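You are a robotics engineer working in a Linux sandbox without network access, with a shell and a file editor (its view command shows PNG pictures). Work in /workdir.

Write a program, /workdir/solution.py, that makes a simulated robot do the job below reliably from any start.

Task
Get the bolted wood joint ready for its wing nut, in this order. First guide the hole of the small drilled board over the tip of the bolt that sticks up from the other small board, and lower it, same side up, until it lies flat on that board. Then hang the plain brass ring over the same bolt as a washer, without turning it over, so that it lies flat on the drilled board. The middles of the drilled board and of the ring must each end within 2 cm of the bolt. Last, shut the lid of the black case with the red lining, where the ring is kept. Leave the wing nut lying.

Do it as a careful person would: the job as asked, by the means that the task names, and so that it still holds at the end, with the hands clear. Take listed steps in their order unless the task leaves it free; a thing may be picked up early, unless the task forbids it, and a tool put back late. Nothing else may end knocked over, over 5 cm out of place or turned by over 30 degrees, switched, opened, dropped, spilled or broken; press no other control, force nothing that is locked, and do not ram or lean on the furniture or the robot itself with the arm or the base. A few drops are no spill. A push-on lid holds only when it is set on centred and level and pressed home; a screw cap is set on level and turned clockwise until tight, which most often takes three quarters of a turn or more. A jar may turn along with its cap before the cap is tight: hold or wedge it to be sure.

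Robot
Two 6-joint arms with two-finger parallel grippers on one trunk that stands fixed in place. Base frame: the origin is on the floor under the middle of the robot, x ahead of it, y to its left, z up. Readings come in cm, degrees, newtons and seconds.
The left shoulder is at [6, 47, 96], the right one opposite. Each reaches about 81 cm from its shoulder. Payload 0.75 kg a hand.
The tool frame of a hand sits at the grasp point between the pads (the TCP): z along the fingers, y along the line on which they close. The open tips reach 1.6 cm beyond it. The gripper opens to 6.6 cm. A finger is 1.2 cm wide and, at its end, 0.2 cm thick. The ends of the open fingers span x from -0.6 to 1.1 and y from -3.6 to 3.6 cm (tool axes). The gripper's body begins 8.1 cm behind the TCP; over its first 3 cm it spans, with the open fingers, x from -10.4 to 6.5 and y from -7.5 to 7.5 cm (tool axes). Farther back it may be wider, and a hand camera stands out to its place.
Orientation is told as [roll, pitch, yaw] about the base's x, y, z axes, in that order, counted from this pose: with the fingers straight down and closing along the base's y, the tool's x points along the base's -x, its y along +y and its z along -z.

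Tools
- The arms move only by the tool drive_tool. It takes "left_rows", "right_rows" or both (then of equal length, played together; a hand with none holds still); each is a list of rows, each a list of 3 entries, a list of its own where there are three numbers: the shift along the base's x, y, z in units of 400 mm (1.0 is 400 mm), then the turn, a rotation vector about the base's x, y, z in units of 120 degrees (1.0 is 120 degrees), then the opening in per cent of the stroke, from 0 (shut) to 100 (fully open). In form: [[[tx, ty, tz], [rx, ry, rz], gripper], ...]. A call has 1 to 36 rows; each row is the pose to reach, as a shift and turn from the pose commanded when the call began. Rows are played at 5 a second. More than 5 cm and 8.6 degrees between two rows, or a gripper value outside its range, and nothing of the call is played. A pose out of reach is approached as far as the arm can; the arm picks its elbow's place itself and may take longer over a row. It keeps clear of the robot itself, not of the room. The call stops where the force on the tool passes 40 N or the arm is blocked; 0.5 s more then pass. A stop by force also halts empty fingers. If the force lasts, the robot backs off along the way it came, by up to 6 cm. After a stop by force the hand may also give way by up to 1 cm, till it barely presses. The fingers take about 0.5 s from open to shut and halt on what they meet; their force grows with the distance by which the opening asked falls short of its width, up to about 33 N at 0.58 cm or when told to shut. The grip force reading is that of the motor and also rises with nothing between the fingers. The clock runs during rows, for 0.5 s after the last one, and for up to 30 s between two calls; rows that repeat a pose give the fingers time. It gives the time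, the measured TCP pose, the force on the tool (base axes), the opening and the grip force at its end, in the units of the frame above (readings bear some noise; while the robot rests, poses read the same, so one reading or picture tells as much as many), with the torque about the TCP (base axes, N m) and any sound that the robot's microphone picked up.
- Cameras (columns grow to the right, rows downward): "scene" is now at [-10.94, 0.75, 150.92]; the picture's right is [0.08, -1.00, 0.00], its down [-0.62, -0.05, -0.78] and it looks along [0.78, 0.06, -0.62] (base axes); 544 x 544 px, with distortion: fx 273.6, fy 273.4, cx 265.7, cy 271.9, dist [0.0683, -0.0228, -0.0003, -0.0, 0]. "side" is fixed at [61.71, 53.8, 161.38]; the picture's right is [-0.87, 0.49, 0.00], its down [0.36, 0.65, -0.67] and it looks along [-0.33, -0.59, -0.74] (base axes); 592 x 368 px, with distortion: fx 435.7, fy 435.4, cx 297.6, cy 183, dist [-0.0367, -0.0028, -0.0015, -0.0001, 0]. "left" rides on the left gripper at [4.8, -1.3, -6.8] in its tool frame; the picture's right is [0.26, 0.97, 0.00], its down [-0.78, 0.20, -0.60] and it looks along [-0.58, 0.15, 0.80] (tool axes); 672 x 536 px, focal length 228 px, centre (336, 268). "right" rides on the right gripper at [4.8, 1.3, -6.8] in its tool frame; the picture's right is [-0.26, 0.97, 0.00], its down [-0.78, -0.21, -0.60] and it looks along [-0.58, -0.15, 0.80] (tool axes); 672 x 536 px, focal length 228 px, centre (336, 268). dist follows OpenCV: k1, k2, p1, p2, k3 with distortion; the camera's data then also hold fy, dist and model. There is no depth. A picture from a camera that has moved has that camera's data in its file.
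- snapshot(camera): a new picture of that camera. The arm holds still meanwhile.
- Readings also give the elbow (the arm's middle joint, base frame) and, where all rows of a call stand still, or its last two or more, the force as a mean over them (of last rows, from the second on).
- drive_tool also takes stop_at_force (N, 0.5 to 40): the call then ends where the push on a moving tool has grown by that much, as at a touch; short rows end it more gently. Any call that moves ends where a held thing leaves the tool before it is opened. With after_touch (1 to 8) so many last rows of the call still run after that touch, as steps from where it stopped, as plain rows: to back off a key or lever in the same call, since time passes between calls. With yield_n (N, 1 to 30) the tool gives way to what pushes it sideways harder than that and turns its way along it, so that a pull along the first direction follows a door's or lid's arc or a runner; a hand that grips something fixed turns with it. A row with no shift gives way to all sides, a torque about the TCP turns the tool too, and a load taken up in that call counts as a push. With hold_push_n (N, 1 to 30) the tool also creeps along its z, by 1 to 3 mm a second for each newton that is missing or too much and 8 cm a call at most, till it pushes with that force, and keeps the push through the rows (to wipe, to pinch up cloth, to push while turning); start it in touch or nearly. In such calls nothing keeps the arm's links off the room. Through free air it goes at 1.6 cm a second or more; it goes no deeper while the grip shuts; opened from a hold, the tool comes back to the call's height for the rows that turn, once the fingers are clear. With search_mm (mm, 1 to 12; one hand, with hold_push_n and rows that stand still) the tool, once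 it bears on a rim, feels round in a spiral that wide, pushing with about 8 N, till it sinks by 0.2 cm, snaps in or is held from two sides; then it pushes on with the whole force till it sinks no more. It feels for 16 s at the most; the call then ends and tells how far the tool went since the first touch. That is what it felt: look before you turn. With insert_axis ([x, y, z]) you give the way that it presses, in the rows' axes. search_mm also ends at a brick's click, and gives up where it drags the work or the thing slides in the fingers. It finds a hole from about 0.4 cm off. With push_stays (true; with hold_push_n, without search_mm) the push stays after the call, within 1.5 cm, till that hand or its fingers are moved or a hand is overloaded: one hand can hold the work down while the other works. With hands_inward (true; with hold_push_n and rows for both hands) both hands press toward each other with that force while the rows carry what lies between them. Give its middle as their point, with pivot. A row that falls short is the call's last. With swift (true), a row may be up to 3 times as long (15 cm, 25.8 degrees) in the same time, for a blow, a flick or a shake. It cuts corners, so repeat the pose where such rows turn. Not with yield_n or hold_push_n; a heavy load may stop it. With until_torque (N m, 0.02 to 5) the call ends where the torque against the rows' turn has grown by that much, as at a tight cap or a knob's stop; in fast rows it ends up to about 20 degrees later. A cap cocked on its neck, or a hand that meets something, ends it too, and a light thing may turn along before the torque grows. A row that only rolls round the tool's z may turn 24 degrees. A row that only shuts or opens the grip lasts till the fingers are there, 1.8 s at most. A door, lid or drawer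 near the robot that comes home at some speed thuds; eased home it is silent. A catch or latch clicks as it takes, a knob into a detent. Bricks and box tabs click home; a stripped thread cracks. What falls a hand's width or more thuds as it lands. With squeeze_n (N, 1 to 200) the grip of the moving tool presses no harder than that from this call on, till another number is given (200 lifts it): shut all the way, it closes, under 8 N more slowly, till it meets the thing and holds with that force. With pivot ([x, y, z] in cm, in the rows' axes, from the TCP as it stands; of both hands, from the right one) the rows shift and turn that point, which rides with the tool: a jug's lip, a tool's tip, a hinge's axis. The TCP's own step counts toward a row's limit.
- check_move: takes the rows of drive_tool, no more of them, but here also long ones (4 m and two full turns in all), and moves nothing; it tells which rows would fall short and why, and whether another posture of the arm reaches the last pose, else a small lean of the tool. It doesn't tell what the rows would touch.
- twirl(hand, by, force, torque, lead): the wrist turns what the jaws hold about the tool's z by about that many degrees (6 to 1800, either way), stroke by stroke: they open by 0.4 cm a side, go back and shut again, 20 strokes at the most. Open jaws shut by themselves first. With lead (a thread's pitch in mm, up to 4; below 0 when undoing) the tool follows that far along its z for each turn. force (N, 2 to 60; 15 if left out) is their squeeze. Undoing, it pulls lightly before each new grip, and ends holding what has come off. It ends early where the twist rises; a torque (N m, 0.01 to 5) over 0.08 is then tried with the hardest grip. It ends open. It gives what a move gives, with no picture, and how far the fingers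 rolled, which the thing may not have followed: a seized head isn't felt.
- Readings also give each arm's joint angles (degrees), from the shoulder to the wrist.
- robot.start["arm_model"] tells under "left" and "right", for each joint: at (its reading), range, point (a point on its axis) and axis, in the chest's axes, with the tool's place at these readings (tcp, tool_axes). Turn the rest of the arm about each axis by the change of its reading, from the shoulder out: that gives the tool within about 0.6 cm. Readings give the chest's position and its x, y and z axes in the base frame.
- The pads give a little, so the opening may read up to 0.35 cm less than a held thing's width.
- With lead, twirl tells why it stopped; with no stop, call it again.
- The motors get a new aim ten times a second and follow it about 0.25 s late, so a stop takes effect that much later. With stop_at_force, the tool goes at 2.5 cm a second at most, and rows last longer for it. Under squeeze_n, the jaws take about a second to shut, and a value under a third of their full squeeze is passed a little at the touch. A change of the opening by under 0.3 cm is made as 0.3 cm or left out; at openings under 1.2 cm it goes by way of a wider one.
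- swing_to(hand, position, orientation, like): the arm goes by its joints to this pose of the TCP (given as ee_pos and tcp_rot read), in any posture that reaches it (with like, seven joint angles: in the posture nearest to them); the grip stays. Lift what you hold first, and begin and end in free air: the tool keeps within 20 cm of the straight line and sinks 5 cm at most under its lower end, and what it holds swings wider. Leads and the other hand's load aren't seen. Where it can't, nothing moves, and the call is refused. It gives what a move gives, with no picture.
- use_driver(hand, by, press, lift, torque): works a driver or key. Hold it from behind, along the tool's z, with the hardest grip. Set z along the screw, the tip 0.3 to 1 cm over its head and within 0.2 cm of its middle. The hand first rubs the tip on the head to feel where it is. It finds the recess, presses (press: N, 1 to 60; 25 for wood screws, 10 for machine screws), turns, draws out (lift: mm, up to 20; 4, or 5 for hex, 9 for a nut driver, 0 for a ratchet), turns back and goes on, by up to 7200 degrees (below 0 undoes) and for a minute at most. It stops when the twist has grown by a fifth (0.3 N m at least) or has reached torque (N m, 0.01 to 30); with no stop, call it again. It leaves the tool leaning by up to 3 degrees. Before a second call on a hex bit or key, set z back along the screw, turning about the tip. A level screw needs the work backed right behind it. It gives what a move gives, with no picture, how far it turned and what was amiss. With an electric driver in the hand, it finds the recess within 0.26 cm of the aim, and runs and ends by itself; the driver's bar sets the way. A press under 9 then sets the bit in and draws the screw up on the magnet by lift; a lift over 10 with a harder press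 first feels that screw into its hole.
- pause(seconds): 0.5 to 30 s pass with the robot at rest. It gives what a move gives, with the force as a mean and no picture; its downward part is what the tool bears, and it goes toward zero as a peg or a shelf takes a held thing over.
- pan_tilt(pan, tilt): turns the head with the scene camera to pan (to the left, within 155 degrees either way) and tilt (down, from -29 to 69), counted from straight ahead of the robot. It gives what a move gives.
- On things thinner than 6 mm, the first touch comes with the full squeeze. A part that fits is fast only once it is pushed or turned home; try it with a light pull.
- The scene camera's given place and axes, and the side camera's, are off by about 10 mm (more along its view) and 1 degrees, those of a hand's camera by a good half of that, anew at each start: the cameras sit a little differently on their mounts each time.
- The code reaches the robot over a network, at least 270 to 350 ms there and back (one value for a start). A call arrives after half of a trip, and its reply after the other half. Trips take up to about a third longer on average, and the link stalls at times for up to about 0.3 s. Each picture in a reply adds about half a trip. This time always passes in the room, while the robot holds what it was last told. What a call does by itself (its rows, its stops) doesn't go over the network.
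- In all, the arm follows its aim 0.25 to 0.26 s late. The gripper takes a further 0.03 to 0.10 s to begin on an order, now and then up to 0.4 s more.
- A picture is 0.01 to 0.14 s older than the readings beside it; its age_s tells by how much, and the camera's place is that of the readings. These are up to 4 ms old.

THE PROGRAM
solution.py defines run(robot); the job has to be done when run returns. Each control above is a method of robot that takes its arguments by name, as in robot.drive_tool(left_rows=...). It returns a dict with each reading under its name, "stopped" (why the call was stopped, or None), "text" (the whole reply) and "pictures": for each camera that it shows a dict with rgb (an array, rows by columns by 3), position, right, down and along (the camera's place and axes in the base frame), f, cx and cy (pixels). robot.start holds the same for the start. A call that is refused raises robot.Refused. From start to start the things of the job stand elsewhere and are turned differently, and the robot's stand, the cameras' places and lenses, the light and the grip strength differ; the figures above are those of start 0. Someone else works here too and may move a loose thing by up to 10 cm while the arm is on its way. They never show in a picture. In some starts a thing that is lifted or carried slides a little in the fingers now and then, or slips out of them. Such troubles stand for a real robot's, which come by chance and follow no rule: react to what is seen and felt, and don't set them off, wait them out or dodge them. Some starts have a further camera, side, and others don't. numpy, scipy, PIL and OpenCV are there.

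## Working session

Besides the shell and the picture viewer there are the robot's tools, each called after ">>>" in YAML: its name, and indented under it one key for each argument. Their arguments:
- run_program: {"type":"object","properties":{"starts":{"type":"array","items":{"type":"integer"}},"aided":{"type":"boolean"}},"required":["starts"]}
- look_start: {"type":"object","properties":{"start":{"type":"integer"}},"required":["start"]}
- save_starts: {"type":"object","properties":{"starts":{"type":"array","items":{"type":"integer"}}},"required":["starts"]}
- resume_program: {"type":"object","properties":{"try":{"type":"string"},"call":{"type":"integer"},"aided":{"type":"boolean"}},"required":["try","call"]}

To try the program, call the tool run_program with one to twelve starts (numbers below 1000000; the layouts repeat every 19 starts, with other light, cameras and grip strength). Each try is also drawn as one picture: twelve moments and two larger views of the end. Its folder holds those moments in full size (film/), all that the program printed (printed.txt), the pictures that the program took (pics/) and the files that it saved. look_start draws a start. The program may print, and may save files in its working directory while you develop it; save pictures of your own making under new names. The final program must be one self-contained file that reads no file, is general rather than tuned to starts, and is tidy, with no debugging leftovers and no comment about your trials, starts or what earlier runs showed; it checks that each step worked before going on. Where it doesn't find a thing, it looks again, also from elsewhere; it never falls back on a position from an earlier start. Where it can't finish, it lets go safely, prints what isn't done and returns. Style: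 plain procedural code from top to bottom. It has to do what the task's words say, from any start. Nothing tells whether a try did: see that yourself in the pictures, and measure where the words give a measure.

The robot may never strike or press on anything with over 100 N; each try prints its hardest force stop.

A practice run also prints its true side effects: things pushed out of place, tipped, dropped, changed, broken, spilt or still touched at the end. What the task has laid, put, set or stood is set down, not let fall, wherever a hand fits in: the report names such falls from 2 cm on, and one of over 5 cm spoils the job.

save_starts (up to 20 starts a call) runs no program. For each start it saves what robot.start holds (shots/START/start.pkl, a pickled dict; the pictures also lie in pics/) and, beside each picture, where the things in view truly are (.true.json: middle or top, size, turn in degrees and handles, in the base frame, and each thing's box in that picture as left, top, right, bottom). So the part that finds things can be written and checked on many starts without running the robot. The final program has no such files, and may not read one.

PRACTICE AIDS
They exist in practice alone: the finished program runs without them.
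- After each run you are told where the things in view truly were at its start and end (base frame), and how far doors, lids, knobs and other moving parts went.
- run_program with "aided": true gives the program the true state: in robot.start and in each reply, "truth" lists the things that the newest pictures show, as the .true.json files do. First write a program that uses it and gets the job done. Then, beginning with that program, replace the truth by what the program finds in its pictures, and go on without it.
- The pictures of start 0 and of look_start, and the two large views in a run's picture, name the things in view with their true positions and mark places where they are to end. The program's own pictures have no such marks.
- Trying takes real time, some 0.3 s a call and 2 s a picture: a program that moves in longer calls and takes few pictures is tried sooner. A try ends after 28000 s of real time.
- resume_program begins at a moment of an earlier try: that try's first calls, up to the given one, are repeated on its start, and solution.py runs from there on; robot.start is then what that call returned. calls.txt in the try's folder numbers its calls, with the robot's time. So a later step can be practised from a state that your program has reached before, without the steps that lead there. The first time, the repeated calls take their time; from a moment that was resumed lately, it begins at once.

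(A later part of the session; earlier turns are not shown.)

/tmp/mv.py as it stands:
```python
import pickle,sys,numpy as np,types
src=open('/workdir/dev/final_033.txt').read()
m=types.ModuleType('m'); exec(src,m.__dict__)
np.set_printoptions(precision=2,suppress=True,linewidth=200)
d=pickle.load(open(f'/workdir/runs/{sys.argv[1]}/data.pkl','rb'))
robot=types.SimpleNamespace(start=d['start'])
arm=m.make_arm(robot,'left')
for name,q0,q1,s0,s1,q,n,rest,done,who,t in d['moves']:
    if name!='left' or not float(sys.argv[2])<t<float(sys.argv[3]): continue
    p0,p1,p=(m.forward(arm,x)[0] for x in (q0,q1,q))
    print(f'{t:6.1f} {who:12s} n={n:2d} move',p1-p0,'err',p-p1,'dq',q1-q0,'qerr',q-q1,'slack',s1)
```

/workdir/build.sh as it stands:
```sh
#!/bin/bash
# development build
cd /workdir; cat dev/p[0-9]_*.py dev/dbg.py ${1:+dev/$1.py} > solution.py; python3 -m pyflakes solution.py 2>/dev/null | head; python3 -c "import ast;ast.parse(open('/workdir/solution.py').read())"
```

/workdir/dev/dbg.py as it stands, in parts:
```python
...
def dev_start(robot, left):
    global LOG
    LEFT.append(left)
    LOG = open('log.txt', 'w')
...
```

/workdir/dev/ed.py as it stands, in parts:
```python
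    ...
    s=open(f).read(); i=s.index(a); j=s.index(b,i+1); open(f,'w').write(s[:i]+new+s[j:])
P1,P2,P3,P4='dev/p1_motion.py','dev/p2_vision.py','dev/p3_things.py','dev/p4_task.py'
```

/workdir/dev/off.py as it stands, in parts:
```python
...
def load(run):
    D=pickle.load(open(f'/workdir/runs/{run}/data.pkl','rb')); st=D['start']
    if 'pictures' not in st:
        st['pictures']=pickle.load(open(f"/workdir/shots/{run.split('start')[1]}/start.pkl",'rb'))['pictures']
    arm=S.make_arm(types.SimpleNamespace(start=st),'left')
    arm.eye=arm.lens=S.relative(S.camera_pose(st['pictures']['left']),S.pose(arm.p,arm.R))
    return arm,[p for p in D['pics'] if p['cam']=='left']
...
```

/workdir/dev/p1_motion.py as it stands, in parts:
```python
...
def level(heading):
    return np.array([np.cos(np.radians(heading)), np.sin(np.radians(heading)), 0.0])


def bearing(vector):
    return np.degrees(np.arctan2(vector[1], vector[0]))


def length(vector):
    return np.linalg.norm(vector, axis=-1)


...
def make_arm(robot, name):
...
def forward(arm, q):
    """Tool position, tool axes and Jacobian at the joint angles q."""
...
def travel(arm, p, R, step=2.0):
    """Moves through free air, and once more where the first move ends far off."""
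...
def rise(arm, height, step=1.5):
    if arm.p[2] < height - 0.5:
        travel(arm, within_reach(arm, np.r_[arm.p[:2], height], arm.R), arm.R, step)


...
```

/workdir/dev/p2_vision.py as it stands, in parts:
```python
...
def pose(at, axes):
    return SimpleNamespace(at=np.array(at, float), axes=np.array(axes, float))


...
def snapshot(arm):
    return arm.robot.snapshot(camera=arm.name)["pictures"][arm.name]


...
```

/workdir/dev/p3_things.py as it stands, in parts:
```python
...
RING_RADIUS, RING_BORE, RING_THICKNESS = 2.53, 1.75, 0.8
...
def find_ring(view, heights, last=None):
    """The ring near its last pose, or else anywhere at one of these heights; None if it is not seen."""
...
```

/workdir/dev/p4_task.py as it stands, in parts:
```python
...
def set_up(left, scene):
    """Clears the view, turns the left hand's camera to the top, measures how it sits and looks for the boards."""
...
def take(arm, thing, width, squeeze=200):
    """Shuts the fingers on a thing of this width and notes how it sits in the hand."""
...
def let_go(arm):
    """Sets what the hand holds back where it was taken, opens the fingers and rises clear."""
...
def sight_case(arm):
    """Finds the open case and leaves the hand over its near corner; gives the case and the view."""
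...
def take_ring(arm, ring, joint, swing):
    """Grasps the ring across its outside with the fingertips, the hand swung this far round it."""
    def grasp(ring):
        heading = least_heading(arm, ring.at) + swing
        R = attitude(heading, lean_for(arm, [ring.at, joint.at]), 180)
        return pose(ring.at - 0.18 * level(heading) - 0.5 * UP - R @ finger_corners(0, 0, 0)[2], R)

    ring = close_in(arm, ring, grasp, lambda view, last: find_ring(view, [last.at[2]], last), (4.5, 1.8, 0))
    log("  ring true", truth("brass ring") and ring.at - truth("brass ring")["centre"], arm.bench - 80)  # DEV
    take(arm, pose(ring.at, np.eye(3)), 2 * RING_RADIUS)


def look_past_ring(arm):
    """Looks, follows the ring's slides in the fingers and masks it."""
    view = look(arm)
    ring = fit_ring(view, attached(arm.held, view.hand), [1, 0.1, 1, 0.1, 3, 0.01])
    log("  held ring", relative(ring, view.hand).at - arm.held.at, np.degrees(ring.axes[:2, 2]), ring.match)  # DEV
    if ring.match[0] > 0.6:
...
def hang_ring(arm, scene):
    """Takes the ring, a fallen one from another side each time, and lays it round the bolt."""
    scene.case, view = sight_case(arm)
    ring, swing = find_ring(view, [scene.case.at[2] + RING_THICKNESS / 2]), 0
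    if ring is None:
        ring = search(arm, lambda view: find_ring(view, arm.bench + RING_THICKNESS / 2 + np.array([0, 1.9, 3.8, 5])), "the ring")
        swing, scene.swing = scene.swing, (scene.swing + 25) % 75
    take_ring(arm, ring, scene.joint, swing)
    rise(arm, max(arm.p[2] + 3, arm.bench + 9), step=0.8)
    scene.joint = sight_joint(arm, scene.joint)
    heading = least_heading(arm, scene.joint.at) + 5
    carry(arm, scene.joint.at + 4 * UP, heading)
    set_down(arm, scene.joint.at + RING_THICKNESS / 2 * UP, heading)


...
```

View /tmp/a.png

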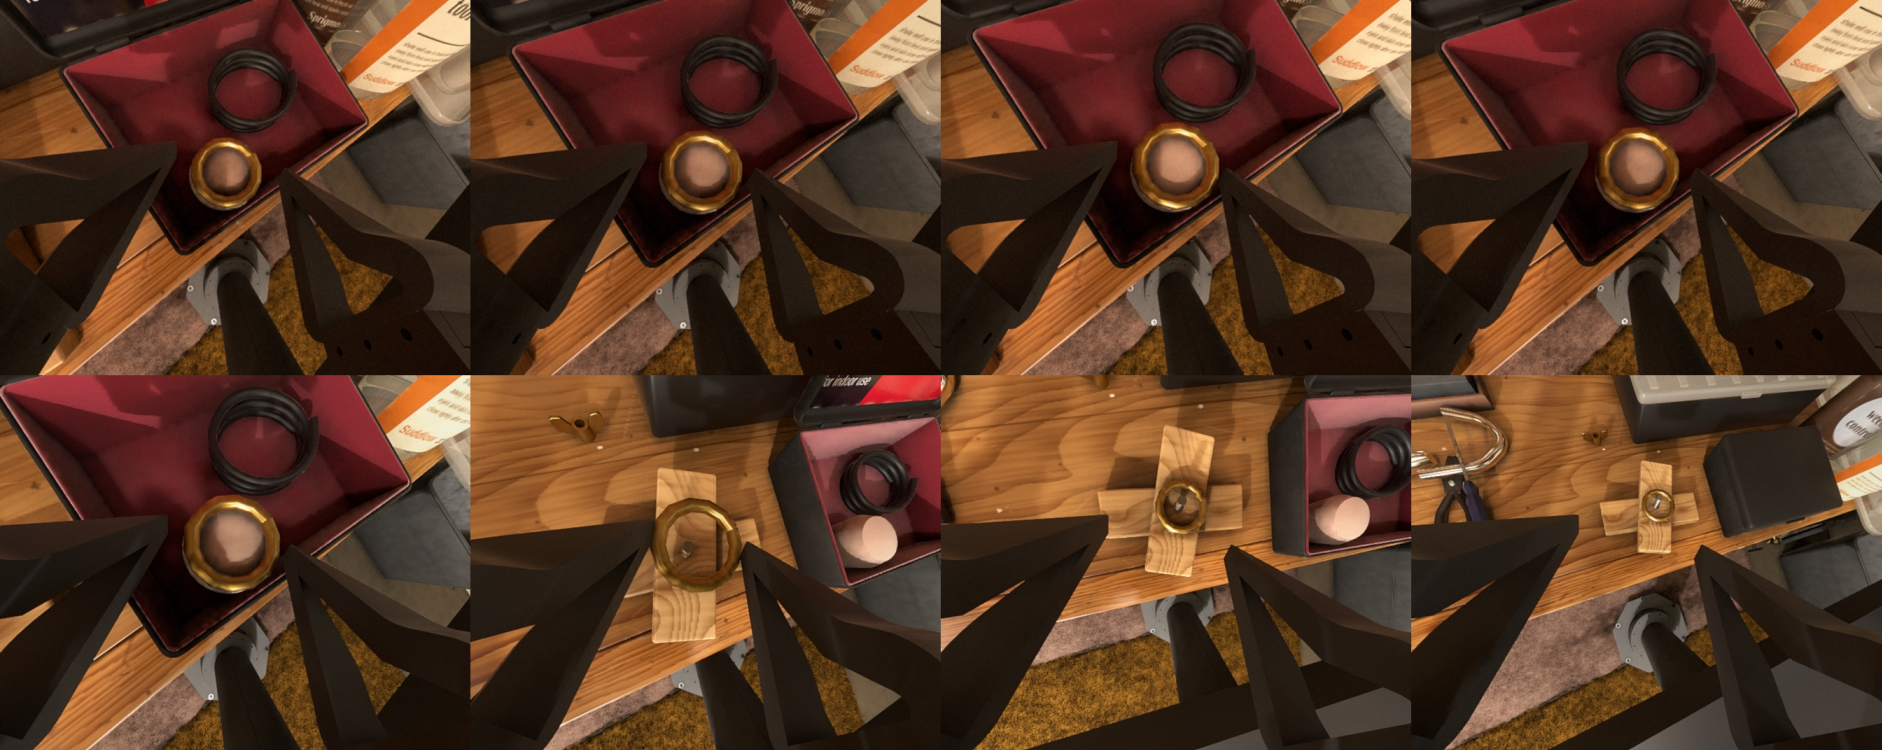

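```bash
cd /workdir && cat > /tmp/ff.py <<'EOF'
import pickle,sys,glob,numpy as np
np.set_printoptions(precision=1,suppress=True,linewidth=200)
for run in sys.argv[1:]:
  for f in sorted(glob.glob(f'/workdir/runs/{run}*/data.pkl')):
    d=pickle.load(open(f,'rb'))
    print(f.split('/')[-2])
    for p in d['pics']:
        r=p['last']
        if p['cam']=='left' and r['left_ee_pos'][1]<-8 and p['tag'] in('close_in',):
            print('   ',p['tag'],r['t'],np.array(r['left_ee_pos']),'F',np.array(r['left_wrist_force']),round(float(np.linalg.norm(r['left_wrist_force'])),1),np.array(r['left_joint angles']))
EOF
python /tmp/ff.py 034; python /tmp/mv.py 034_start97 108 124
```

```text
034_start93
    close_in 107.5 [42.2 -8.9 90.1] F [-16.   25.5  -2.6] 30.2 [  58.3   49.2    0.    48.3   -5.3   51.6 -160.3]
    close_in 109.9 [42.3 -9.2 88.2] F [-13.5  24.    0.5] 27.5 [  58.5   51.7    0.    47.    -6.    51.2 -159.8]
    close_in 112.3 [42.5 -9.5 86.8] F [ 2.9 -6.4  5.3] 8.8 [  58.5   52.6    0.    48.2   -6.2   48.2 -159.7]
    close_in 114.2 [42.4 -9.3 86.2] F [  6.4 -11.3   6.5] 14.5 [  58.5   52.7    0.    49.1   -6.2   47.4 -159.5]
    close_in 116.1 [42.5 -9.3 86.7] F [-15.7  26.2  -0.5] 30.5 [  58.4   52.9    0.    47.8   -6.2   48.9 -159.7]
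034_start97
    close_in 113.0 [ 37.6 -14.1  91. ] F [-16.1  31.3  -3.2] 35.3 [  64.8   54.9    0.    36.4   -9.    55.9 -164.9]
    close_in 115.3 [ 37.2 -14.4  88.1] F [-9.2 20.4  0.8] 22.4 [  65.1   57.4    0.    36.8   -8.6   54.2 -164.9]
    close_in 117.2 [ 37.4 -14.8  86.9] F [ 4.5 -9.8  5.3] 12.0 [  65.1   58.     0.    38.5   -8.8   50.7 -164.5]
    close_in 118.9 [ 37.3 -14.5  86.5] F [  6.8 -14.7  -5.6] 17.1 [  65.    58.     0.    39.    -8.7   51.  -164.8]
034_start99
    close_in 148.6 [ 36.5 -15.5  91. ] F [-13.9  31.   -2.7] 34.1 [  66.8   52.5    0.    43.3  -13.6   46.9 -161. ]
    close_in 150.9 [ 36.7 -15.4  88.5] F [-12.9  30.1  -0.9] 32.8 [  66.7   55.     0.    42.7  -14.3   46.5 -160.1]
    close_in 153.0 [ 36.8 -15.2  87. ] F [ 2.7 -7.2  5.4] 9.4 [  66.5   55.2    0.    45.4  -14.5   43.4 -159.6]
    close_in 154.8 [ 36.8 -15.3  86.6] F [-8.8 24.1  1.2] 25.7 [  66.5   55.8    0.    44.9  -14.1   43.4 -160.2]
 109.2 sight_case   n=11 move [ -1.17 -21.21   0.13] err [ 0.43  0.21 -1.36] dq [  9.18  25.33 -32.69  -1.14 -14.76 -10.49] qerr [-0.56  0.9   0.57  0.64 -0.73 -0.15] slack [ 0.11  1.2  -0.27  0.06 -0.06 -0.06]
 110.4 sight_case   n= 1 move [-0.43 -0.21  1.36] err [-0.   -0.02  0.09] dq [ 0.56 -0.9  -0.57 -0.64  0.73  0.15] qerr [-0.09 -0.22  0.4   0.28 -0.69 -0.63] slack [ 0.11 -1.2  -0.27 -0.06  0.06  0.06]
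 113.0 close_in     n= 5 move [ 4.51 -0.46 -6.91] err [-0.37  0.33  0.01] dq [ -4.36  19.48 -29.23  10.59  22.39 -10.56] qerr [ 0.27 -1.59  2.95 -0.54 -0.92  0.79] slack [-0.11  1.2  -0.27  0.06  0.06 -0.06]
 115.3 close_in     n= 4 move [-0.23 -0.4  -2.73] err [-0.16  0.07 -0.21] dq [ 0.15  2.15  0.87  0.38 -2.62 -0.2 ] qerr [ 0.14  0.38 -0.59 -0.05  0.95  0.17] slack [ 0.11  1.2   0.27  0.06 -0.06 -0.06]
 117.2 close_in     n= 2 move [ 0.08 -0.04 -1.49] err [ 0.03 -0.33  0.28] dq [-0.1   0.32  2.38 -0.15 -3.16  0.24] qerr [ 0.09  0.28 -0.81 -0.02 -0.26  0.13] slack [-0.11  1.2   0.27 -0.06 -0.06  0.06]
 118.9 close_in     n= 1 move [-0.06  0.35 -0.3 ] err [ 0.02 -0.08 -0.14] dq [-0.08 -0.27  0.79  0.05  0.34 -0.15] qerr [-0.02  0.4  -0.53  0.16  0.15 -0.19] slack [-0.11 -1.2   0.27  0.06  0.06 -0.06]
 122.9 rise         n= 4 move [-0.11  0.25  3.  ] err [ 0.1  -0.01 -0.2 ] dq [-0.   -2.25 -1.38  0.41  3.58 -0.68] qerr [-0.08  0.4  -0.44  0.03  0.13 -0.17] slack [-0.11 -1.2  -0.27  0.06  0.06 -0.06]
```

```bash
cd /workdir && cat > /tmp/fg.py <<'EOF'
import pickle,sys,glob,numpy as np,types,os
src=open('/workdir/dev/final_033.txt').read()
m=types.ModuleType('m'); exec(src,m.__dict__)
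np.set_printoptions(precision=1,suppress=True,linewidth=200)
out={}
for f in sorted(glob.glob('/workdir/runs/0[123]*/data.pkl')):
    try: d=pickle.load(open(f,'rb'))
    except Exception as e: continue
    s=int(f.split('start')[1].split('/')[0])
    if 'arm_model' not in d.get('start',{}): continue
    arm=m.make_arm(types.SimpleNamespace(start=d['start']),'left')
    for p in d['pics']:
        r=p.get('last')
        if r is None or p['cam']!='left' or p['tag']!='close_in' or r['left_ee_pos'][1]>-8 or r['left_ee_pos'][2]<87.5: continue
        q=np.array(r['left_joint angles'])[m.JOINTS]
        at,R,J=m.forward(arm,q)
        w=at-20*R[:,2]-arm.shoulder
        u=w/np.linalg.norm(w)
        e=np.array(r['left_elbow'])-arm.shoulder
        h=np.linalg.norm(np.cross(e,u))
        F=np.array(r['left_wrist_force'])
        out.setdefault(s,[]).append((np.linalg.norm(F),h,np.linalg.norm(w),q[2],np.linalg.norm(F)*h/100))
for s,v in sorted(out.items()):
    v=np.array(v); k=v[:,0].argmax()
    print(s,len(v),'F %.1f h %.1f dist %.1f elbow %.0f tau %.2f'%tuple(v[k]),' max tau %.2f'%v[:,4].max())
EOF
python /tmp/fg.py
```

```text
0 10 F 25.7 h 12.0 dist 55.6 elbow 58 tau 3.07  max tau 3.08
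1 4 F 31.6 h 9.1 dist 57.8 elbow 46 tau 2.87  max tau 2.87
2 5 F 36.4 h 7.0 dist 58.9 elbow 38 tau 2.53  max tau 2.55
3 6 F 34.5 h 6.8 dist 59.0 elbow 37 tau 2.35  max tau 2.57
4 6 F 34.1 h 7.7 dist 58.6 elbow 41 tau 2.63  max tau 2.75
5 8 F 29.2 h 8.4 dist 58.2 elbow 44 tau 2.46  max tau 2.46
6 4 F 33.2 h 8.5 dist 58.1 elbow 44 tau 2.83  max tau 2.83
8 4 F 34.3 h 7.7 dist 58.6 elbow 41 tau 2.63  max tau 2.63
9 2 F 35.2 h 8.2 dist 58.3 elbow 42 tau 2.87  max tau 2.87
10 4 F 35.5 h 7.9 dist 58.4 elbow 42 tau 2.82  max tau 3.00
11 2 F 31.5 h 10.7 dist 56.7 elbow 53 tau 3.38  max tau 3.38
12 2 F 29.2 h 11.2 dist 56.2 elbow 55 tau 3.28  max tau 3.28
13 16 F 25.2 h 12.0 dist 55.6 elbow 58 tau 3.04  max tau 3.09
14 2 F 25.4 h 11.1 dist 56.4 elbow 54 tau 2.82  max tau 2.82
16 12 F 22.6 h 13.3 dist 54.4 elbow 63 tau 3.00  max tau 3.00
18 4 F 33.2 h 8.2 dist 58.3 elbow 43 tau 2.73  max tau 2.73
19 2 F 23.1 h 12.1 dist 55.5 elbow 59 tau 2.80  max tau 2.80
20 2 F 25.6 h 9.0 dist 57.9 elbow 46 tau 2.30  max tau 2.30
21 2 F 36.3 h 6.7 dist 59.1 elbow 37 tau 2.43  max tau 2.43
22 2 F 34.2 h 7.6 dist 58.7 elbow 40 tau 2.59  max tau 2.59
23 2 F 34.3 h 7.9 dist 58.4 elbow 42 tau 2.71  max tau 2.71
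24 2 F 28.0 h 8.7 dist 58.0 elbow 45 tau 2.45  max tau 2.45
25 2 F 33.4 h 8.1 dist 58.3 elbow 43 tau 2.72  max tau 2.72
26 2 F 23.3 h 12.9 dist 54.8 elbow 62 tau 3.01  max tau 3.01
27 6 F 35.8 h 6.7 dist 59.1 elbow 37 tau 2.39  max tau 2.49
28 10 F 35.5 h 8.3 dist 58.2 elbow 43 tau 2.94  max tau 2.96
29 1 F 34.8 h 8.7 dist 58.0 elbow 45 tau 3.02  max tau 3.02
30 2 F 29.9 h 10.9 dist 56.5 elbow 54 tau 3.27  max tau 3.27
31 2 F 28.8 h 10.9 dist 56.4 elbow 54 tau 3.15  max tau 3.15
32 2 F 26.0 h 11.0 dist 56.4 elbow 54 tau 2.86  max tau 2.86
33 2 F 17.4 h 11.8 dist 55.8 elbow 57 tau 2.05  max tau 2.05
34 6 F 24.3 h 11.6 dist 55.9 elbow 56 tau 2.81  max tau 2.81
35 4 F 24.0 h 12.7 dist 55.0 elbow 61 tau 3.06  max tau 3.06
36 2 F 28.9 h 9.8 dist 57.3 elbow 49 tau 2.83  max tau 2.83
37 4 F 32.8 h 8.3 dist 58.3 elbow 43 tau 2.72  max tau 2.72
38 2 F 24.4 h 12.2 dist 55.4 elbow 59 tau 2.98  max tau 2.98
39 9 F 31.3 h 9.1 dist 57.7 elbow 46 tau 2.86  max tau 2.86
40 1 F 35.2 h 7.1 dist 58.9 elbow 38 tau 2.49  max tau 2.49
41 4 F 34.5 h 7.5 dist 58.7 elbow 40 tau 2.58  max tau 2.58
42 4 F 33.6 h 8.5 dist 58.1 elbow 44 tau 2.86  max tau 2.86
43 2 F 27.1 h 8.6 dist 58.1 elbow 44 tau 2.33  max tau 2.33
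44 2 F 32.2 h 8.8 dist 57.9 elbow 45 tau 2.85  max tau 2.85
45 2 F 25.6 h 12.2 dist 55.5 elbow 59 tau 3.12  max tau 3.12
46 2 F 34.8 h 6.7 dist 59.1 elbow 37 tau 2.33  max tau 2.33
47 2 F 32.6 h 8.3 dist 58.3 elbow 43 tau 2.71  max tau 2.71
48 2 F 34.6 h 8.4 dist 58.2 elbow 43 tau 2.91  max tau 2.91
49 2 F 29.3 h 11.0 dist 56.5 elbow 54 tau 3.21  max tau 3.21
50 2 F 27.3 h 11.5 dist 56.1 elbow 56 tau 3.14  max tau 3.14
51 2 F 26.1 h 11.6 dist 56.0 elbow 56 tau 3.03  max tau 3.03
52 2 F 23.0 h 11.2 dist 56.2 elbow 55 tau 2.59  max tau 2.59
53 2 F 23.4 h 11.8 dist 55.8 elbow 57 tau 2.76  max tau 2.76
54 2 F 24.1 h 12.8 dist 54.8 elbow 62 tau 3.09  max tau 3.09
55 2 F 29.2 h 9.3 dist 57.7 elbow 47 tau 2.71  max tau 2.71
56 2 F 33.1 h 8.3 dist 58.3 elbow 43 tau 2.73  max tau 2.73
93 2 F 30.2 h 9.6 dist 57.4 elbow 48 tau 2.90  max tau 2.90
97 2 F 35.3 h 6.6 dist 59.1 elbow 36 tau 2.33  max tau 2.33
99 2 F 34.1 h 8.3 dist 58.2 elbow 43 tau 2.83  max tau 2.83
```

```bash
cd /workdir && cat > solution.py <<'EOF'
def run(robot):
    r = robot.snapshot(camera="left")
    for t in r["truth"]:
        if t["name"] in ("brass ring", "drilled board"):
            print(t)
EOF
```

```text
(no output)
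```

>>> resume_program:
  try: "035_start113"
  call: 64
  aided: true

```text
start 113: the program ran to its end; ended at 101 s after 1 calls; force stops 0; side effects: none; picture: runs/036_start113/film.png
truly, at the start (base frame, cm): drilled board middle [46.2, 18.5, 80.9], turned -90.0 degrees; board with bolt middle [47.5, 3.0, 83.1], turned 84.0 degrees; brass ring middle [42.9, -15.3, 85.4], turned -90.0 degrees; red-lined case lid middle [57.7, -20.4, 92.2], turned to 104.0 degrees (shut 0.0, open 104.0); cleaner spray trigger middle [46.7, -35.1, 102.6], turned to -0.0 degrees (shut 0.0, open 22.0); weed control spray trigger middle [55.9, -34.5, 102.6], turned to -0.0 degrees (shut 0.0, open 22.0); buffing pad middle [42.9, -15.3, 82.9], turned -90.0 degrees; cleaner spray bottle middle [44.3, -37.8, 93.5], turned -132.0 degrees; red-lined case middle [47.0, -19.8, 82.5], turned -93.0 degrees; coiled black cable middle [48.8, -23.4, 81.6]; weed control spray bottle middle [53.5, -37.2, 93.5], turned -132.0 degrees; small screwdriver middle [57.7, 26.2, 82.0], turned -2.0 degrees; glue bottle cap middle [35.8, -53.3, 91.1], turned -150.0 degrees; pliers handle middle [53.7, 28.6, 80.4], turned to 0.0 degrees (shut 0.0, open 30.0); smoked plastic case lid middle [74.9, -17.1, 104.3], turned to -0.0 degrees (shut 0.0, open 100.0)
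truly, at the end (base frame, cm): drilled board middle [47.6, 2.9, 82.8], turned -110.0 degrees; board with bolt middle [47.6, 3.0, 83.1], turned 84.0 degrees; brass ring middle [47.3, 2.7, 84.2], turned -83.0 degrees; red-lined case lid middle [57.7, -20.4, 92.2], turned to 104.0 degrees (shut 0.0, open 104.0); wing nut middle [62.0, 8.0, 81.0], turned -90.0 degrees; buffing pad middle [43.0, -15.2, 82.9], turned -90.0 degrees; 30 mm bolt middle [64.6, -2.0, 80.9], turned -75.0 degrees; small screwdriver middle [57.7, 26.2, 82.0], turned -2.0 degrees; cleaner spray trigger middle [46.7, -35.1, 102.6], turned to -0.0 degrees (shut 0.0, open 22.0); red-lined case middle [47.0, -19.8, 82.5], turned -93.0 degrees; pliers handle middle [53.7, 28.6, 80.4], turned to 0.0 degrees (shut 0.0, open 30.0); 30 mm bolt middle [68.3, -1.9, 80.9], turned -115.0 degrees; 40 mm bolt middle [64.7, -11.8, 80.9], turned -75.0 degrees; bent chrome tube middle [62.6, 25.3, 81.1], turned -106.0 degrees; pliers middle [53.5, 30.5, 80.4], turned -12.0 degrees; coiled black cable middle [48.8, -23.4, 81.6]
truly, parts that move: red-lined case lid turns from 0 (shut) to 104 (open) degrees: 104 at the start, 104 to 104 on the way, 104 at the end; cleaner spray trigger turns from 0 (shut) to 22 (open) degrees: -0 at the start, -0 to -0 on the way, -0 at the end; weed control spray trigger turns from 0 (shut) to 22 (open) degrees: -0 at the start, -0 to -0 on the way, -0 at the end; pliers handle turns from 0 (shut) to 30 (open) degrees: 0 at the start, 0 to 0 on the way, 0 at the end; smoked plastic case lid turns from 0 (shut) to 100 (open) degrees: -0 at the start, -0 to -0 on the way, -0 at the end
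{'name': 'drilled board', 'centre': [47.6, 2.9, 82.8], 'size': [5.0, 14.0, 1.9], 'yaw': -110.0, 'tilt': 0, 'foot_top_z': [81.9, 83.8]}
{'name': 'brass ring', 'centre': [47.3, 2.7, 84.2], 'size': [5.5, 5.6, 1.1], 'yaw': -83.0, 'tilt': 0, 'foot_top_z': [83.6, 84.8]}
```

```bash
cd /workdir && python - <<'EOF'
import re
p='dev/p4_task.py'
s=open(p).read()
old='''    take(arm, pose(ring.at, np.eye(3)), 2 * RING_RADIUS)
'''
new='''    take(arm, pose(ring.at, np.eye(3)), 2 * RING_RADIUS)


def lift_ring(arm):
    """Lifts a little toward the shoulder: the friction of an elbow that stretches further would read as a collision."""
    height = max(arm.p[2] + 3, arm.bench + 9)
    travel(arm, np.r_[arm.p[:2], height] - 1.2 * level(bearing(arm.p - arm.shoulder)), arm.R, step=0.8)
'''
assert s.count(old)==1
s=s.replace(old,new)
old2='''    rise(arm, max(arm.p[2] + 3, arm.bench + 9), step=0.8)
'''
assert s.count(old2)==1
s=s.replace(old2,'    lift_ring(arm)\n')
open(p,'w').write(s)
EOF
cat > dev/exp13.py <<'EOF'


def _run(robot):
    left, right = make_arm(robot, "left"), make_arm(robot, "right")
    dev_start(robot, left)
    scene = SimpleNamespace(left=left, right=right, drilled=None, home=None, bolted=None, joint=None, case=None, swing=0, lowered=False)
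    set_up(left, scene)
    arm = left
    drive = robot.drive_tool
    for k in range(6):
        try:
            case, view = sight_case(arm)
            ring = find_ring(view, [case.at[2] + RING_THICKNESS / 2])
            take_ring(arm, ring, scene.bolted, 0)
            f0 = np.array(arm.reply["left_wrist_force"])
            try:
                if k % 2:
                    lift_ring(arm)
                else:
                    rise(arm, max(arm.p[2] + 3, arm.bench + 9), step=0.8)
            except Trouble as t:
                print("  stop", str(t)[:60])
            f = np.array(arm.reply["left_wrist_force"])
            print("drawn in" if k % 2 else "straight", "before", round(float(length(f0)), 1), "after", round(float(length(f)), 1), f, "elbow", round(float(arm.q[2]), 1))
        except Trouble as t:
            print("trouble", t)
        let_go(arm)
EOF
./build.sh exp13; grep -n -A14 "^def hang_ring" solution.py
```

```text
1052:def hang_ring(arm, scene):
1053-    """Takes the ring, a fallen one from another side each time, and lays it round the bolt."""
1054-    scene.case, view = sight_case(arm)
1055-    ring, swing = find_ring(view, [scene.case.at[2] + RING_THICKNESS / 2]), 0
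1056-    if ring is None:
1057-        ring = search(arm, lambda view: find_ring(view, arm.bench + RING_THICKNESS / 2 + np.array([0, 1.9, 3.8, 5])), "the ring")
1058-        swing, scene.swing = scene.swing, (scene.swing + 25) % 75
1059-    take_ring(arm, ring, scene.joint, swing)
1060-    lift_ring(arm)
1061-    scene.joint = sight_joint(arm, scene.joint)
1062-    heading = least_heading(arm, scene.joint.at) + 5
1063-    carry(arm, scene.joint.at + 4 * UP, heading)
1064-    set_down(arm, scene.joint.at + RING_THICKNESS / 2 * UP, heading)
1065-
1066-
```

>>> run_program:
  starts: [97,105,81]
  aided: true

```text
start 97: the program crashed; ended at 82 s after 55 calls; force stops 2, the hardest at 40 N; side effects: none; picture: runs/037_start97/film.png
truly, at the start (base frame, cm): drilled board middle [42.2, 16.3, 80.9], turned -90.0 degrees; board with bolt middle [39.2, 4.8, 83.1], turned 30.0 degrees; brass ring middle [37.9, -15.3, 85.4], turned -90.0 degrees; red-lined case lid middle [52.7, -20.4, 92.2], turned to 104.0 degrees (shut 0.0, open 104.0); cleaner spray trigger middle [41.7, -35.1, 102.6], turned to -0.0 degrees (shut 0.0, open 22.0); weed control spray trigger middle [50.9, -34.5, 102.6], turned to -0.0 degrees (shut 0.0, open 22.0); cleaner spray bottle middle [39.3, -37.8, 93.5], turned -132.0 degrees; buffing pad middle [37.9, -15.3, 82.9], turned -90.0 degrees; red-lined case middle [42.0, -19.8, 82.5], turned -93.0 degrees; weed control spray bottle middle [48.5, -37.2, 93.5], turned -132.0 degrees; coiled black cable middle [43.8, -23.4, 81.6]; glue bottle cap middle [30.8, -53.3, 91.1], turned -150.0 degrees; wing nut middle [57.0, 8.0, 81.0], turned -90.0 degrees; small screwdriver middle [52.7, 26.2, 82.0], turned -2.0 degrees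; smoked plastic case lid middle [69.9, -17.1, 104.3], turned to -0.0 degrees (shut 0.0, open 100.0); 30 mm bolt middle [59.6, -2.0, 80.9], turned -75.0 degrees
truly, at the end (base frame, cm): drilled board middle [42.2, 16.3, 80.9], turned -90.0 degrees; board with bolt middle [39.2, 4.8, 83.1], turned 30.0 degrees; brass ring middle [37.8, -15.3, 85.4], turned -88.0 degrees; red-lined case lid middle [53.1, -20.4, 92.2], turned to 104.0 degrees (shut 0.0, open 104.0); buffing pad middle [38.0, -15.8, 82.9], turned -89.0 degrees; red-lined case middle [42.4, -19.7, 82.5], turned -94.0 degrees; coiled black cable middle [44.1, -23.3, 81.6]; cleaner spray bottle middle [39.3, -37.8, 93.5], turned -132.0 degrees; 40 mm bolt middle [59.7, -11.8, 80.9], turned -75.0 degrees; cleaner spray trigger middle [41.7, -35.1, 102.6], turned to -0.0 degrees (shut 0.0, open 22.0); 50 mm bolt middle [59.9, -21.6, 80.9], turned -75.0 degrees; weed control spray bottle middle [48.5, -37.2, 93.5], turned -132.0 degrees; 30 mm bolt middle [59.6, -2.0, 80.9], turned -75.0 degrees; 40 mm bolt middle [63.1, -11.7, 80.9], turned -115.0 degrees; weed control spray trigger middle [50.9, -34.5, 102.6], turned to -0.0 degrees (shut 0.0, open 22.0); 30 mm bolt middle [63.3, -1.9, 80.9], turned -115.0 degrees
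truly, parts that move: red-lined case lid turns from 0 (shut) to 104 (open) degrees: 104 at the start, 104 to 104 on the way, 104 at the end; cleaner spray trigger turns from 0 (shut) to 22 (open) degrees: -0 at the start, -0 to -0 on the way, -0 at the end; weed control spray trigger turns from 0 (shut) to 22 (open) degrees: -0 at the start, -0 to -0 on the way, -0 at the end; smoked plastic case lid turns from 0 (shut) to 100 (open) degrees: -0 at the start, -0 to -0 on the way, -0 at the end; pliers handle turns from 0 (shut) to 30 (open) degrees: 0 at the start, 0 to 0 on the way, 0 at the end
  stop the left hand was stopped: stopped in row 2 (left hand): the
straight before 8.5 after 23.2 [-9.4 20.9 -3.9] elbow 37.8
drawn in before 24.6 after 35.1 [ 15.  -31.6  -2.7] elbow 42.7
Traceback (most recent call last):
  File "solution.py", line 1237, in run
    _run(robot)
    ~~~~^^^^^^^
  File "solution.py", line 1266, in _run
    let_go(arm)
    ~~~~~~^^^^^
  File "solution.py", line 772, in let_go
    release(arm)
    ~~~~~~~^^^^^
  File "solution.py", line 758, in release
    rise(arm, arm.p[2] + 2.5, step=0.6)
    ~~~~^^^^^^^^^^^^^^^^^^^^^^^^^^^^^^^
  File "solution.py", line 179, in rise
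    travel(arm, within_reach(arm, np.r_[arm.p[:2], height], arm.R), arm.R, step)
    ~~~~~~^^^^^^^^^^^^^^^^^^^^^^^^^^^^^^^^^^^^^^^^^^^^^^^^^^^^^^^^^^^^^^^^^^^^^^
  File "solution.py", line 165, in travel
    raise Trouble(f"the {arm.name} hand was stopped: {arm.reply['stopped']}")
<run_path>.Trouble: the left hand was stopped: stopped in row 3 (left hand): the force on the tool passed its limit at 40 N (the readings are from after the stop); the commanded pose is now the measured one

start 105: the program crashed; ended at 58 s after 35 calls; force stops 1, the hardest at 40 N; side effects: none; picture: runs/037_start105/film.png
truly, at the start (base frame, cm): drilled board middle [44.2, 18.6, 80.9], turned -90.0 degrees; board with bolt middle [47.0, 3.2, 83.1], turned -7.0 degrees; brass ring middle [42.9, -15.3, 85.4], turned -90.0 degrees; red-lined case lid middle [57.7, -20.4, 92.2], turned to 104.0 degrees (shut 0.0, open 104.0); cleaner spray trigger middle [46.7, -35.1, 102.6], turned to -0.0 degrees (shut 0.0, open 22.0); weed control spray trigger middle [55.9, -34.5, 102.6], turned to -0.0 degrees (shut 0.0, open 22.0); buffing pad middle [42.9, -15.3, 82.9], turned -90.0 degrees; cleaner spray bottle middle [44.3, -37.8, 93.5], turned -132.0 degrees; red-lined case middle [47.0, -19.8, 82.5], turned -93.0 degrees; coiled black cable middle [48.8, -23.4, 81.6]; weed control spray bottle middle [53.5, -37.2, 93.5], turned -132.0 degrees; glue bottle cap middle [35.8, -53.3, 91.1], turned -150.0 degrees; small screwdriver middle [57.7, 26.2, 82.0], turned -2.0 degrees
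truly, at the end (base frame, cm): drilled board middle [44.2, 18.6, 80.9], turned -90.0 degrees; board with bolt middle [47.0, 3.2, 83.1], turned -7.0 degrees; brass ring middle [42.9, -15.1, 85.4], turned -90.0 degrees; red-lined case lid middle [57.6, -20.3, 92.2], turned to 104.0 degrees (shut 0.0, open 104.0); buffing pad middle [42.6, -15.5, 82.9], turned -89.0 degrees; red-lined case middle [46.9, -19.8, 82.5], turned -93.0 degrees; coiled black cable middle [48.7, -23.5, 81.6]; cleaner spray trigger middle [46.7, -35.1, 102.6], turned to -0.0 degrees (shut 0.0, open 22.0); cleaner spray bottle middle [44.3, -37.8, 93.5], turned -132.0 degrees; weed control spray trigger middle [55.9, -34.5, 102.6], turned to -0.0 degrees (shut 0.0, open 22.0); weed control spray bottle middle [53.5, -37.2, 93.5], turned -132.0 degrees; wing nut middle [62.0, 8.0, 81.0], turned -90.0 degrees; smoked plastic case middle [75.0, -17.2, 101.0], turned -90.0 degrees; parts organiser lid middle [75.3, -16.8, 87.8], turned to -0.0 degrees (shut 0.0, open 92.0); smoked plastic case lid middle [74.9, -17.2, 104.3], turned to -0.0 degrees (shut 0.0, open 100.0); parts organiser middle [75.3, -16.8, 83.4], turned -90.0 degrees
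truly, parts that move: red-lined case lid turns from 0 (shut) to 104 (open) degrees: 104 at the start, 104 to 104 on the way, 104 at the end; cleaner spray trigger turns from 0 (shut) to 22 (open) degrees: -0 at the start, -0 to -0 on the way, -0 at the end; weed control spray trigger turns from 0 (shut) to 22 (open) degrees: -0 at the start, -0 to -0 on the way, -0 at the end; pliers handle turns from 0 (shut) to 30 (open) degrees: 0 at the start, 0 to 0 on the way, 0 at the end; smoked plastic case lid turns from 0 (shut) to 100 (open) degrees: -0 at the start, -0 to -0 on the way, -0 at the end; parts organiser lid turns from 0 (shut) to 92 (open) degrees: -0 at the start, -0 to -0 on the way, -0 at the end
straight before 6.0 after 11.7 [-2.2  5.8 -9.9] elbow 40.6
Traceback (most recent call last):
  File "solution.py", line 1237, in run
    _run(robot)
    ~~~~^^^^^^^
  File "solution.py", line 1266, in _run
    let_go(arm)
    ~~~~~~^^^^^
  File "solution.py", line 769, in let_go
    travel(arm, np.r_[arm.origin.at[:2], height], arm.origin.axes)
    ~~~~~~^^^^^^^^^^^^^^^^^^^^^^^^^^^^^^^^^^^^^^^^^^^^^^^^^^^^^^^^
  File "solution.py", line 165, in travel
    raise Trouble(f"the {arm.name} hand was stopped: {arm.reply['stopped']}")
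<run_path>.Trouble: the left hand was stopped: stopped in row 2 (left hand): the force on the tool passed its limit at 40 N (the readings are from after the stop); the commanded pose is now the measured one

start 81: the program crashed; ended at 32 s after 16 calls; force stops 0; side effects: none; picture: runs/037_start81/film.png
truly, at the start (base frame, cm): drilled board middle [35.3, 15.3, 80.9], turned -90.0 degrees; board with bolt middle [34.0, -1.9, 83.1], turned 5.0 degrees; brass ring middle [32.9, -15.3, 85.4], turned -90.0 degrees; red-lined case lid middle [47.7, -20.4, 92.2], turned to 104.0 degrees (shut 0.0, open 104.0); cleaner spray trigger middle [36.7, -35.1, 102.6], turned to -0.0 degrees (shut 0.0, open 22.0); weed control spray trigger middle [45.9, -34.5, 102.6], turned to -0.0 degrees (shut 0.0, open 22.0); cleaner spray bottle middle [34.3, -37.8, 93.5], turned -132.0 degrees; weed control spray bottle middle [43.5, -37.2, 93.5], turned -132.0 degrees; coiled black cable middle [38.8, -23.4, 81.6]; glue bottle cap middle [26.1, -53.3, 91.1], turned -152.0 degrees; red-lined case middle [37.0, -19.8, 82.5], turned -93.0 degrees; buffing pad middle [32.9, -15.3, 82.9], turned -90.0 degrees; steel rod middle [40.4, -61.2, 97.2], turned 2.0 degrees; putty tin middle [36.5, -58.5, 90.8], turned -150.0 degrees; smoked plastic case lid middle [64.9, -17.2, 104.3], turned to -0.0 degrees (shut 0.0, open 100.0); glue bottle middle [26.1, -53.3, 86.2], turned -152.0 degrees
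truly, at the end (base frame, cm): drilled board middle [35.3, 15.3, 80.9], turned -90.0 degrees; board with bolt middle [34.0, -1.9, 83.1], turned 5.0 degrees; brass ring middle [32.9, -15.3, 85.4], turned -90.0 degrees; red-lined case lid middle [47.7, -20.4, 92.2], turned to 104.0 degrees (shut 0.0, open 104.0); buffing pad middle [32.9, -15.3, 82.9], turned -90.0 degrees; red-lined case middle [37.0, -19.8, 82.5], turned -93.0 degrees; coiled black cable middle [38.8, -23.4, 81.6]; cleaner spray trigger middle [36.7, -35.1, 102.6], turned to -0.0 degrees (shut 0.0, open 22.0); cleaner spray bottle middle [34.3, -37.8, 93.5], turned -132.0 degrees; weed control spray trigger middle [45.9, -34.5, 102.6], turned to -0.0 degrees (shut 0.0, open 22.0); weed control spray bottle middle [43.5, -37.2, 93.5], turned -132.0 degrees; glue bottle cap middle [26.1, -53.3, 91.1], turned -152.0 degrees; smoked plastic case middle [65.0, -17.2, 101.0], turned -90.0 degrees; smoked plastic case lid middle [64.9, -17.2, 104.3], turned to -0.0 degrees (shut 0.0, open 100.0); wing nut middle [52.0, 8.0, 81.0], turned -90.0 degrees; parts organiser lid middle [65.3, -16.8, 87.8], turned to -0.0 degrees (shut 0.0, open 92.0)
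truly, parts that move: red-lined case lid turns from 0 (shut) to 104 (open) degrees: 104 at the start, 104 to 104 on the way, 104 at the end; cleaner spray trigger turns from 0 (shut) to 22 (open) degrees: -0 at the start, -0 to -0 on the way, -0 at the end; weed control spray trigger turns from 0 (shut) to 22 (open) degrees: -0 at the start, -0 to -0 on the way, -0 at the end; smoked plastic case lid turns from 0 (shut) to 100 (open) degrees: -0 at the start, -0 to -0 on the way, -0 at the end; pliers handle turns from 0 (shut) to 30 (open) degrees: 0 at the start, 0 to 0 on the way, 0 at the end; oilstone box lid turns from 0 (shut) to 108 (open) degrees: 108 at the start, 108 to 108 on the way, 108 at the end; parts organiser lid turns from 0 (shut) to 92 (open) degrees: -0 at the start, -0 to -0 on the way, -0 at the end
Traceback (most recent call last):
  File "solution.py", line 1237, in run
    _run(robot)
    ~~~~^^^^^^^
  File "solution.py", line 1253, in _run
    take_ring(arm, ring, scene.bolted, 0)
    ~~~~~~~~~^^^^^^^^^^^^^^^^^^^^^^^^^^^^
  File "solution.py", line 1020, in take_ring
    ring = close_in(arm, ring, grasp, lambda view, last: find_ring(view, [last.at[2]], last), (4.5, 1.8, 0))
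  File "solution.py", line 690, in close_in
    aim = grasp(thing)
  File "solution.py", line 1017, in grasp
    R = attitude(heading, lean_for(arm, [ring.at, joint.at]), 180)
                                                  ^^^^^^^^
AttributeError: 'NoneType' object has no attribute 'at'
```

```bash
cd /workdir && ls && cmp dev/final_033.txt runs/035_start114/solution.py && echo same; wc -l dev/final_033.txt; ls runs | tail -20
```

```text
build.sh
dev
final.sh
mont.py
pics
runs
shots
solution.py
start0
summ.py
v
zoom.py
same
1159 dev/final_033.txt
033_start99
034_start93
034_start97
034_start99
035_start103
035_start104
035_start105
035_start106
035_start107
035_start108
035_start109
035_start110
035_start111
035_start112
035_start113
035_start114
036_start113
037_start105
037_start81
037_start97
```

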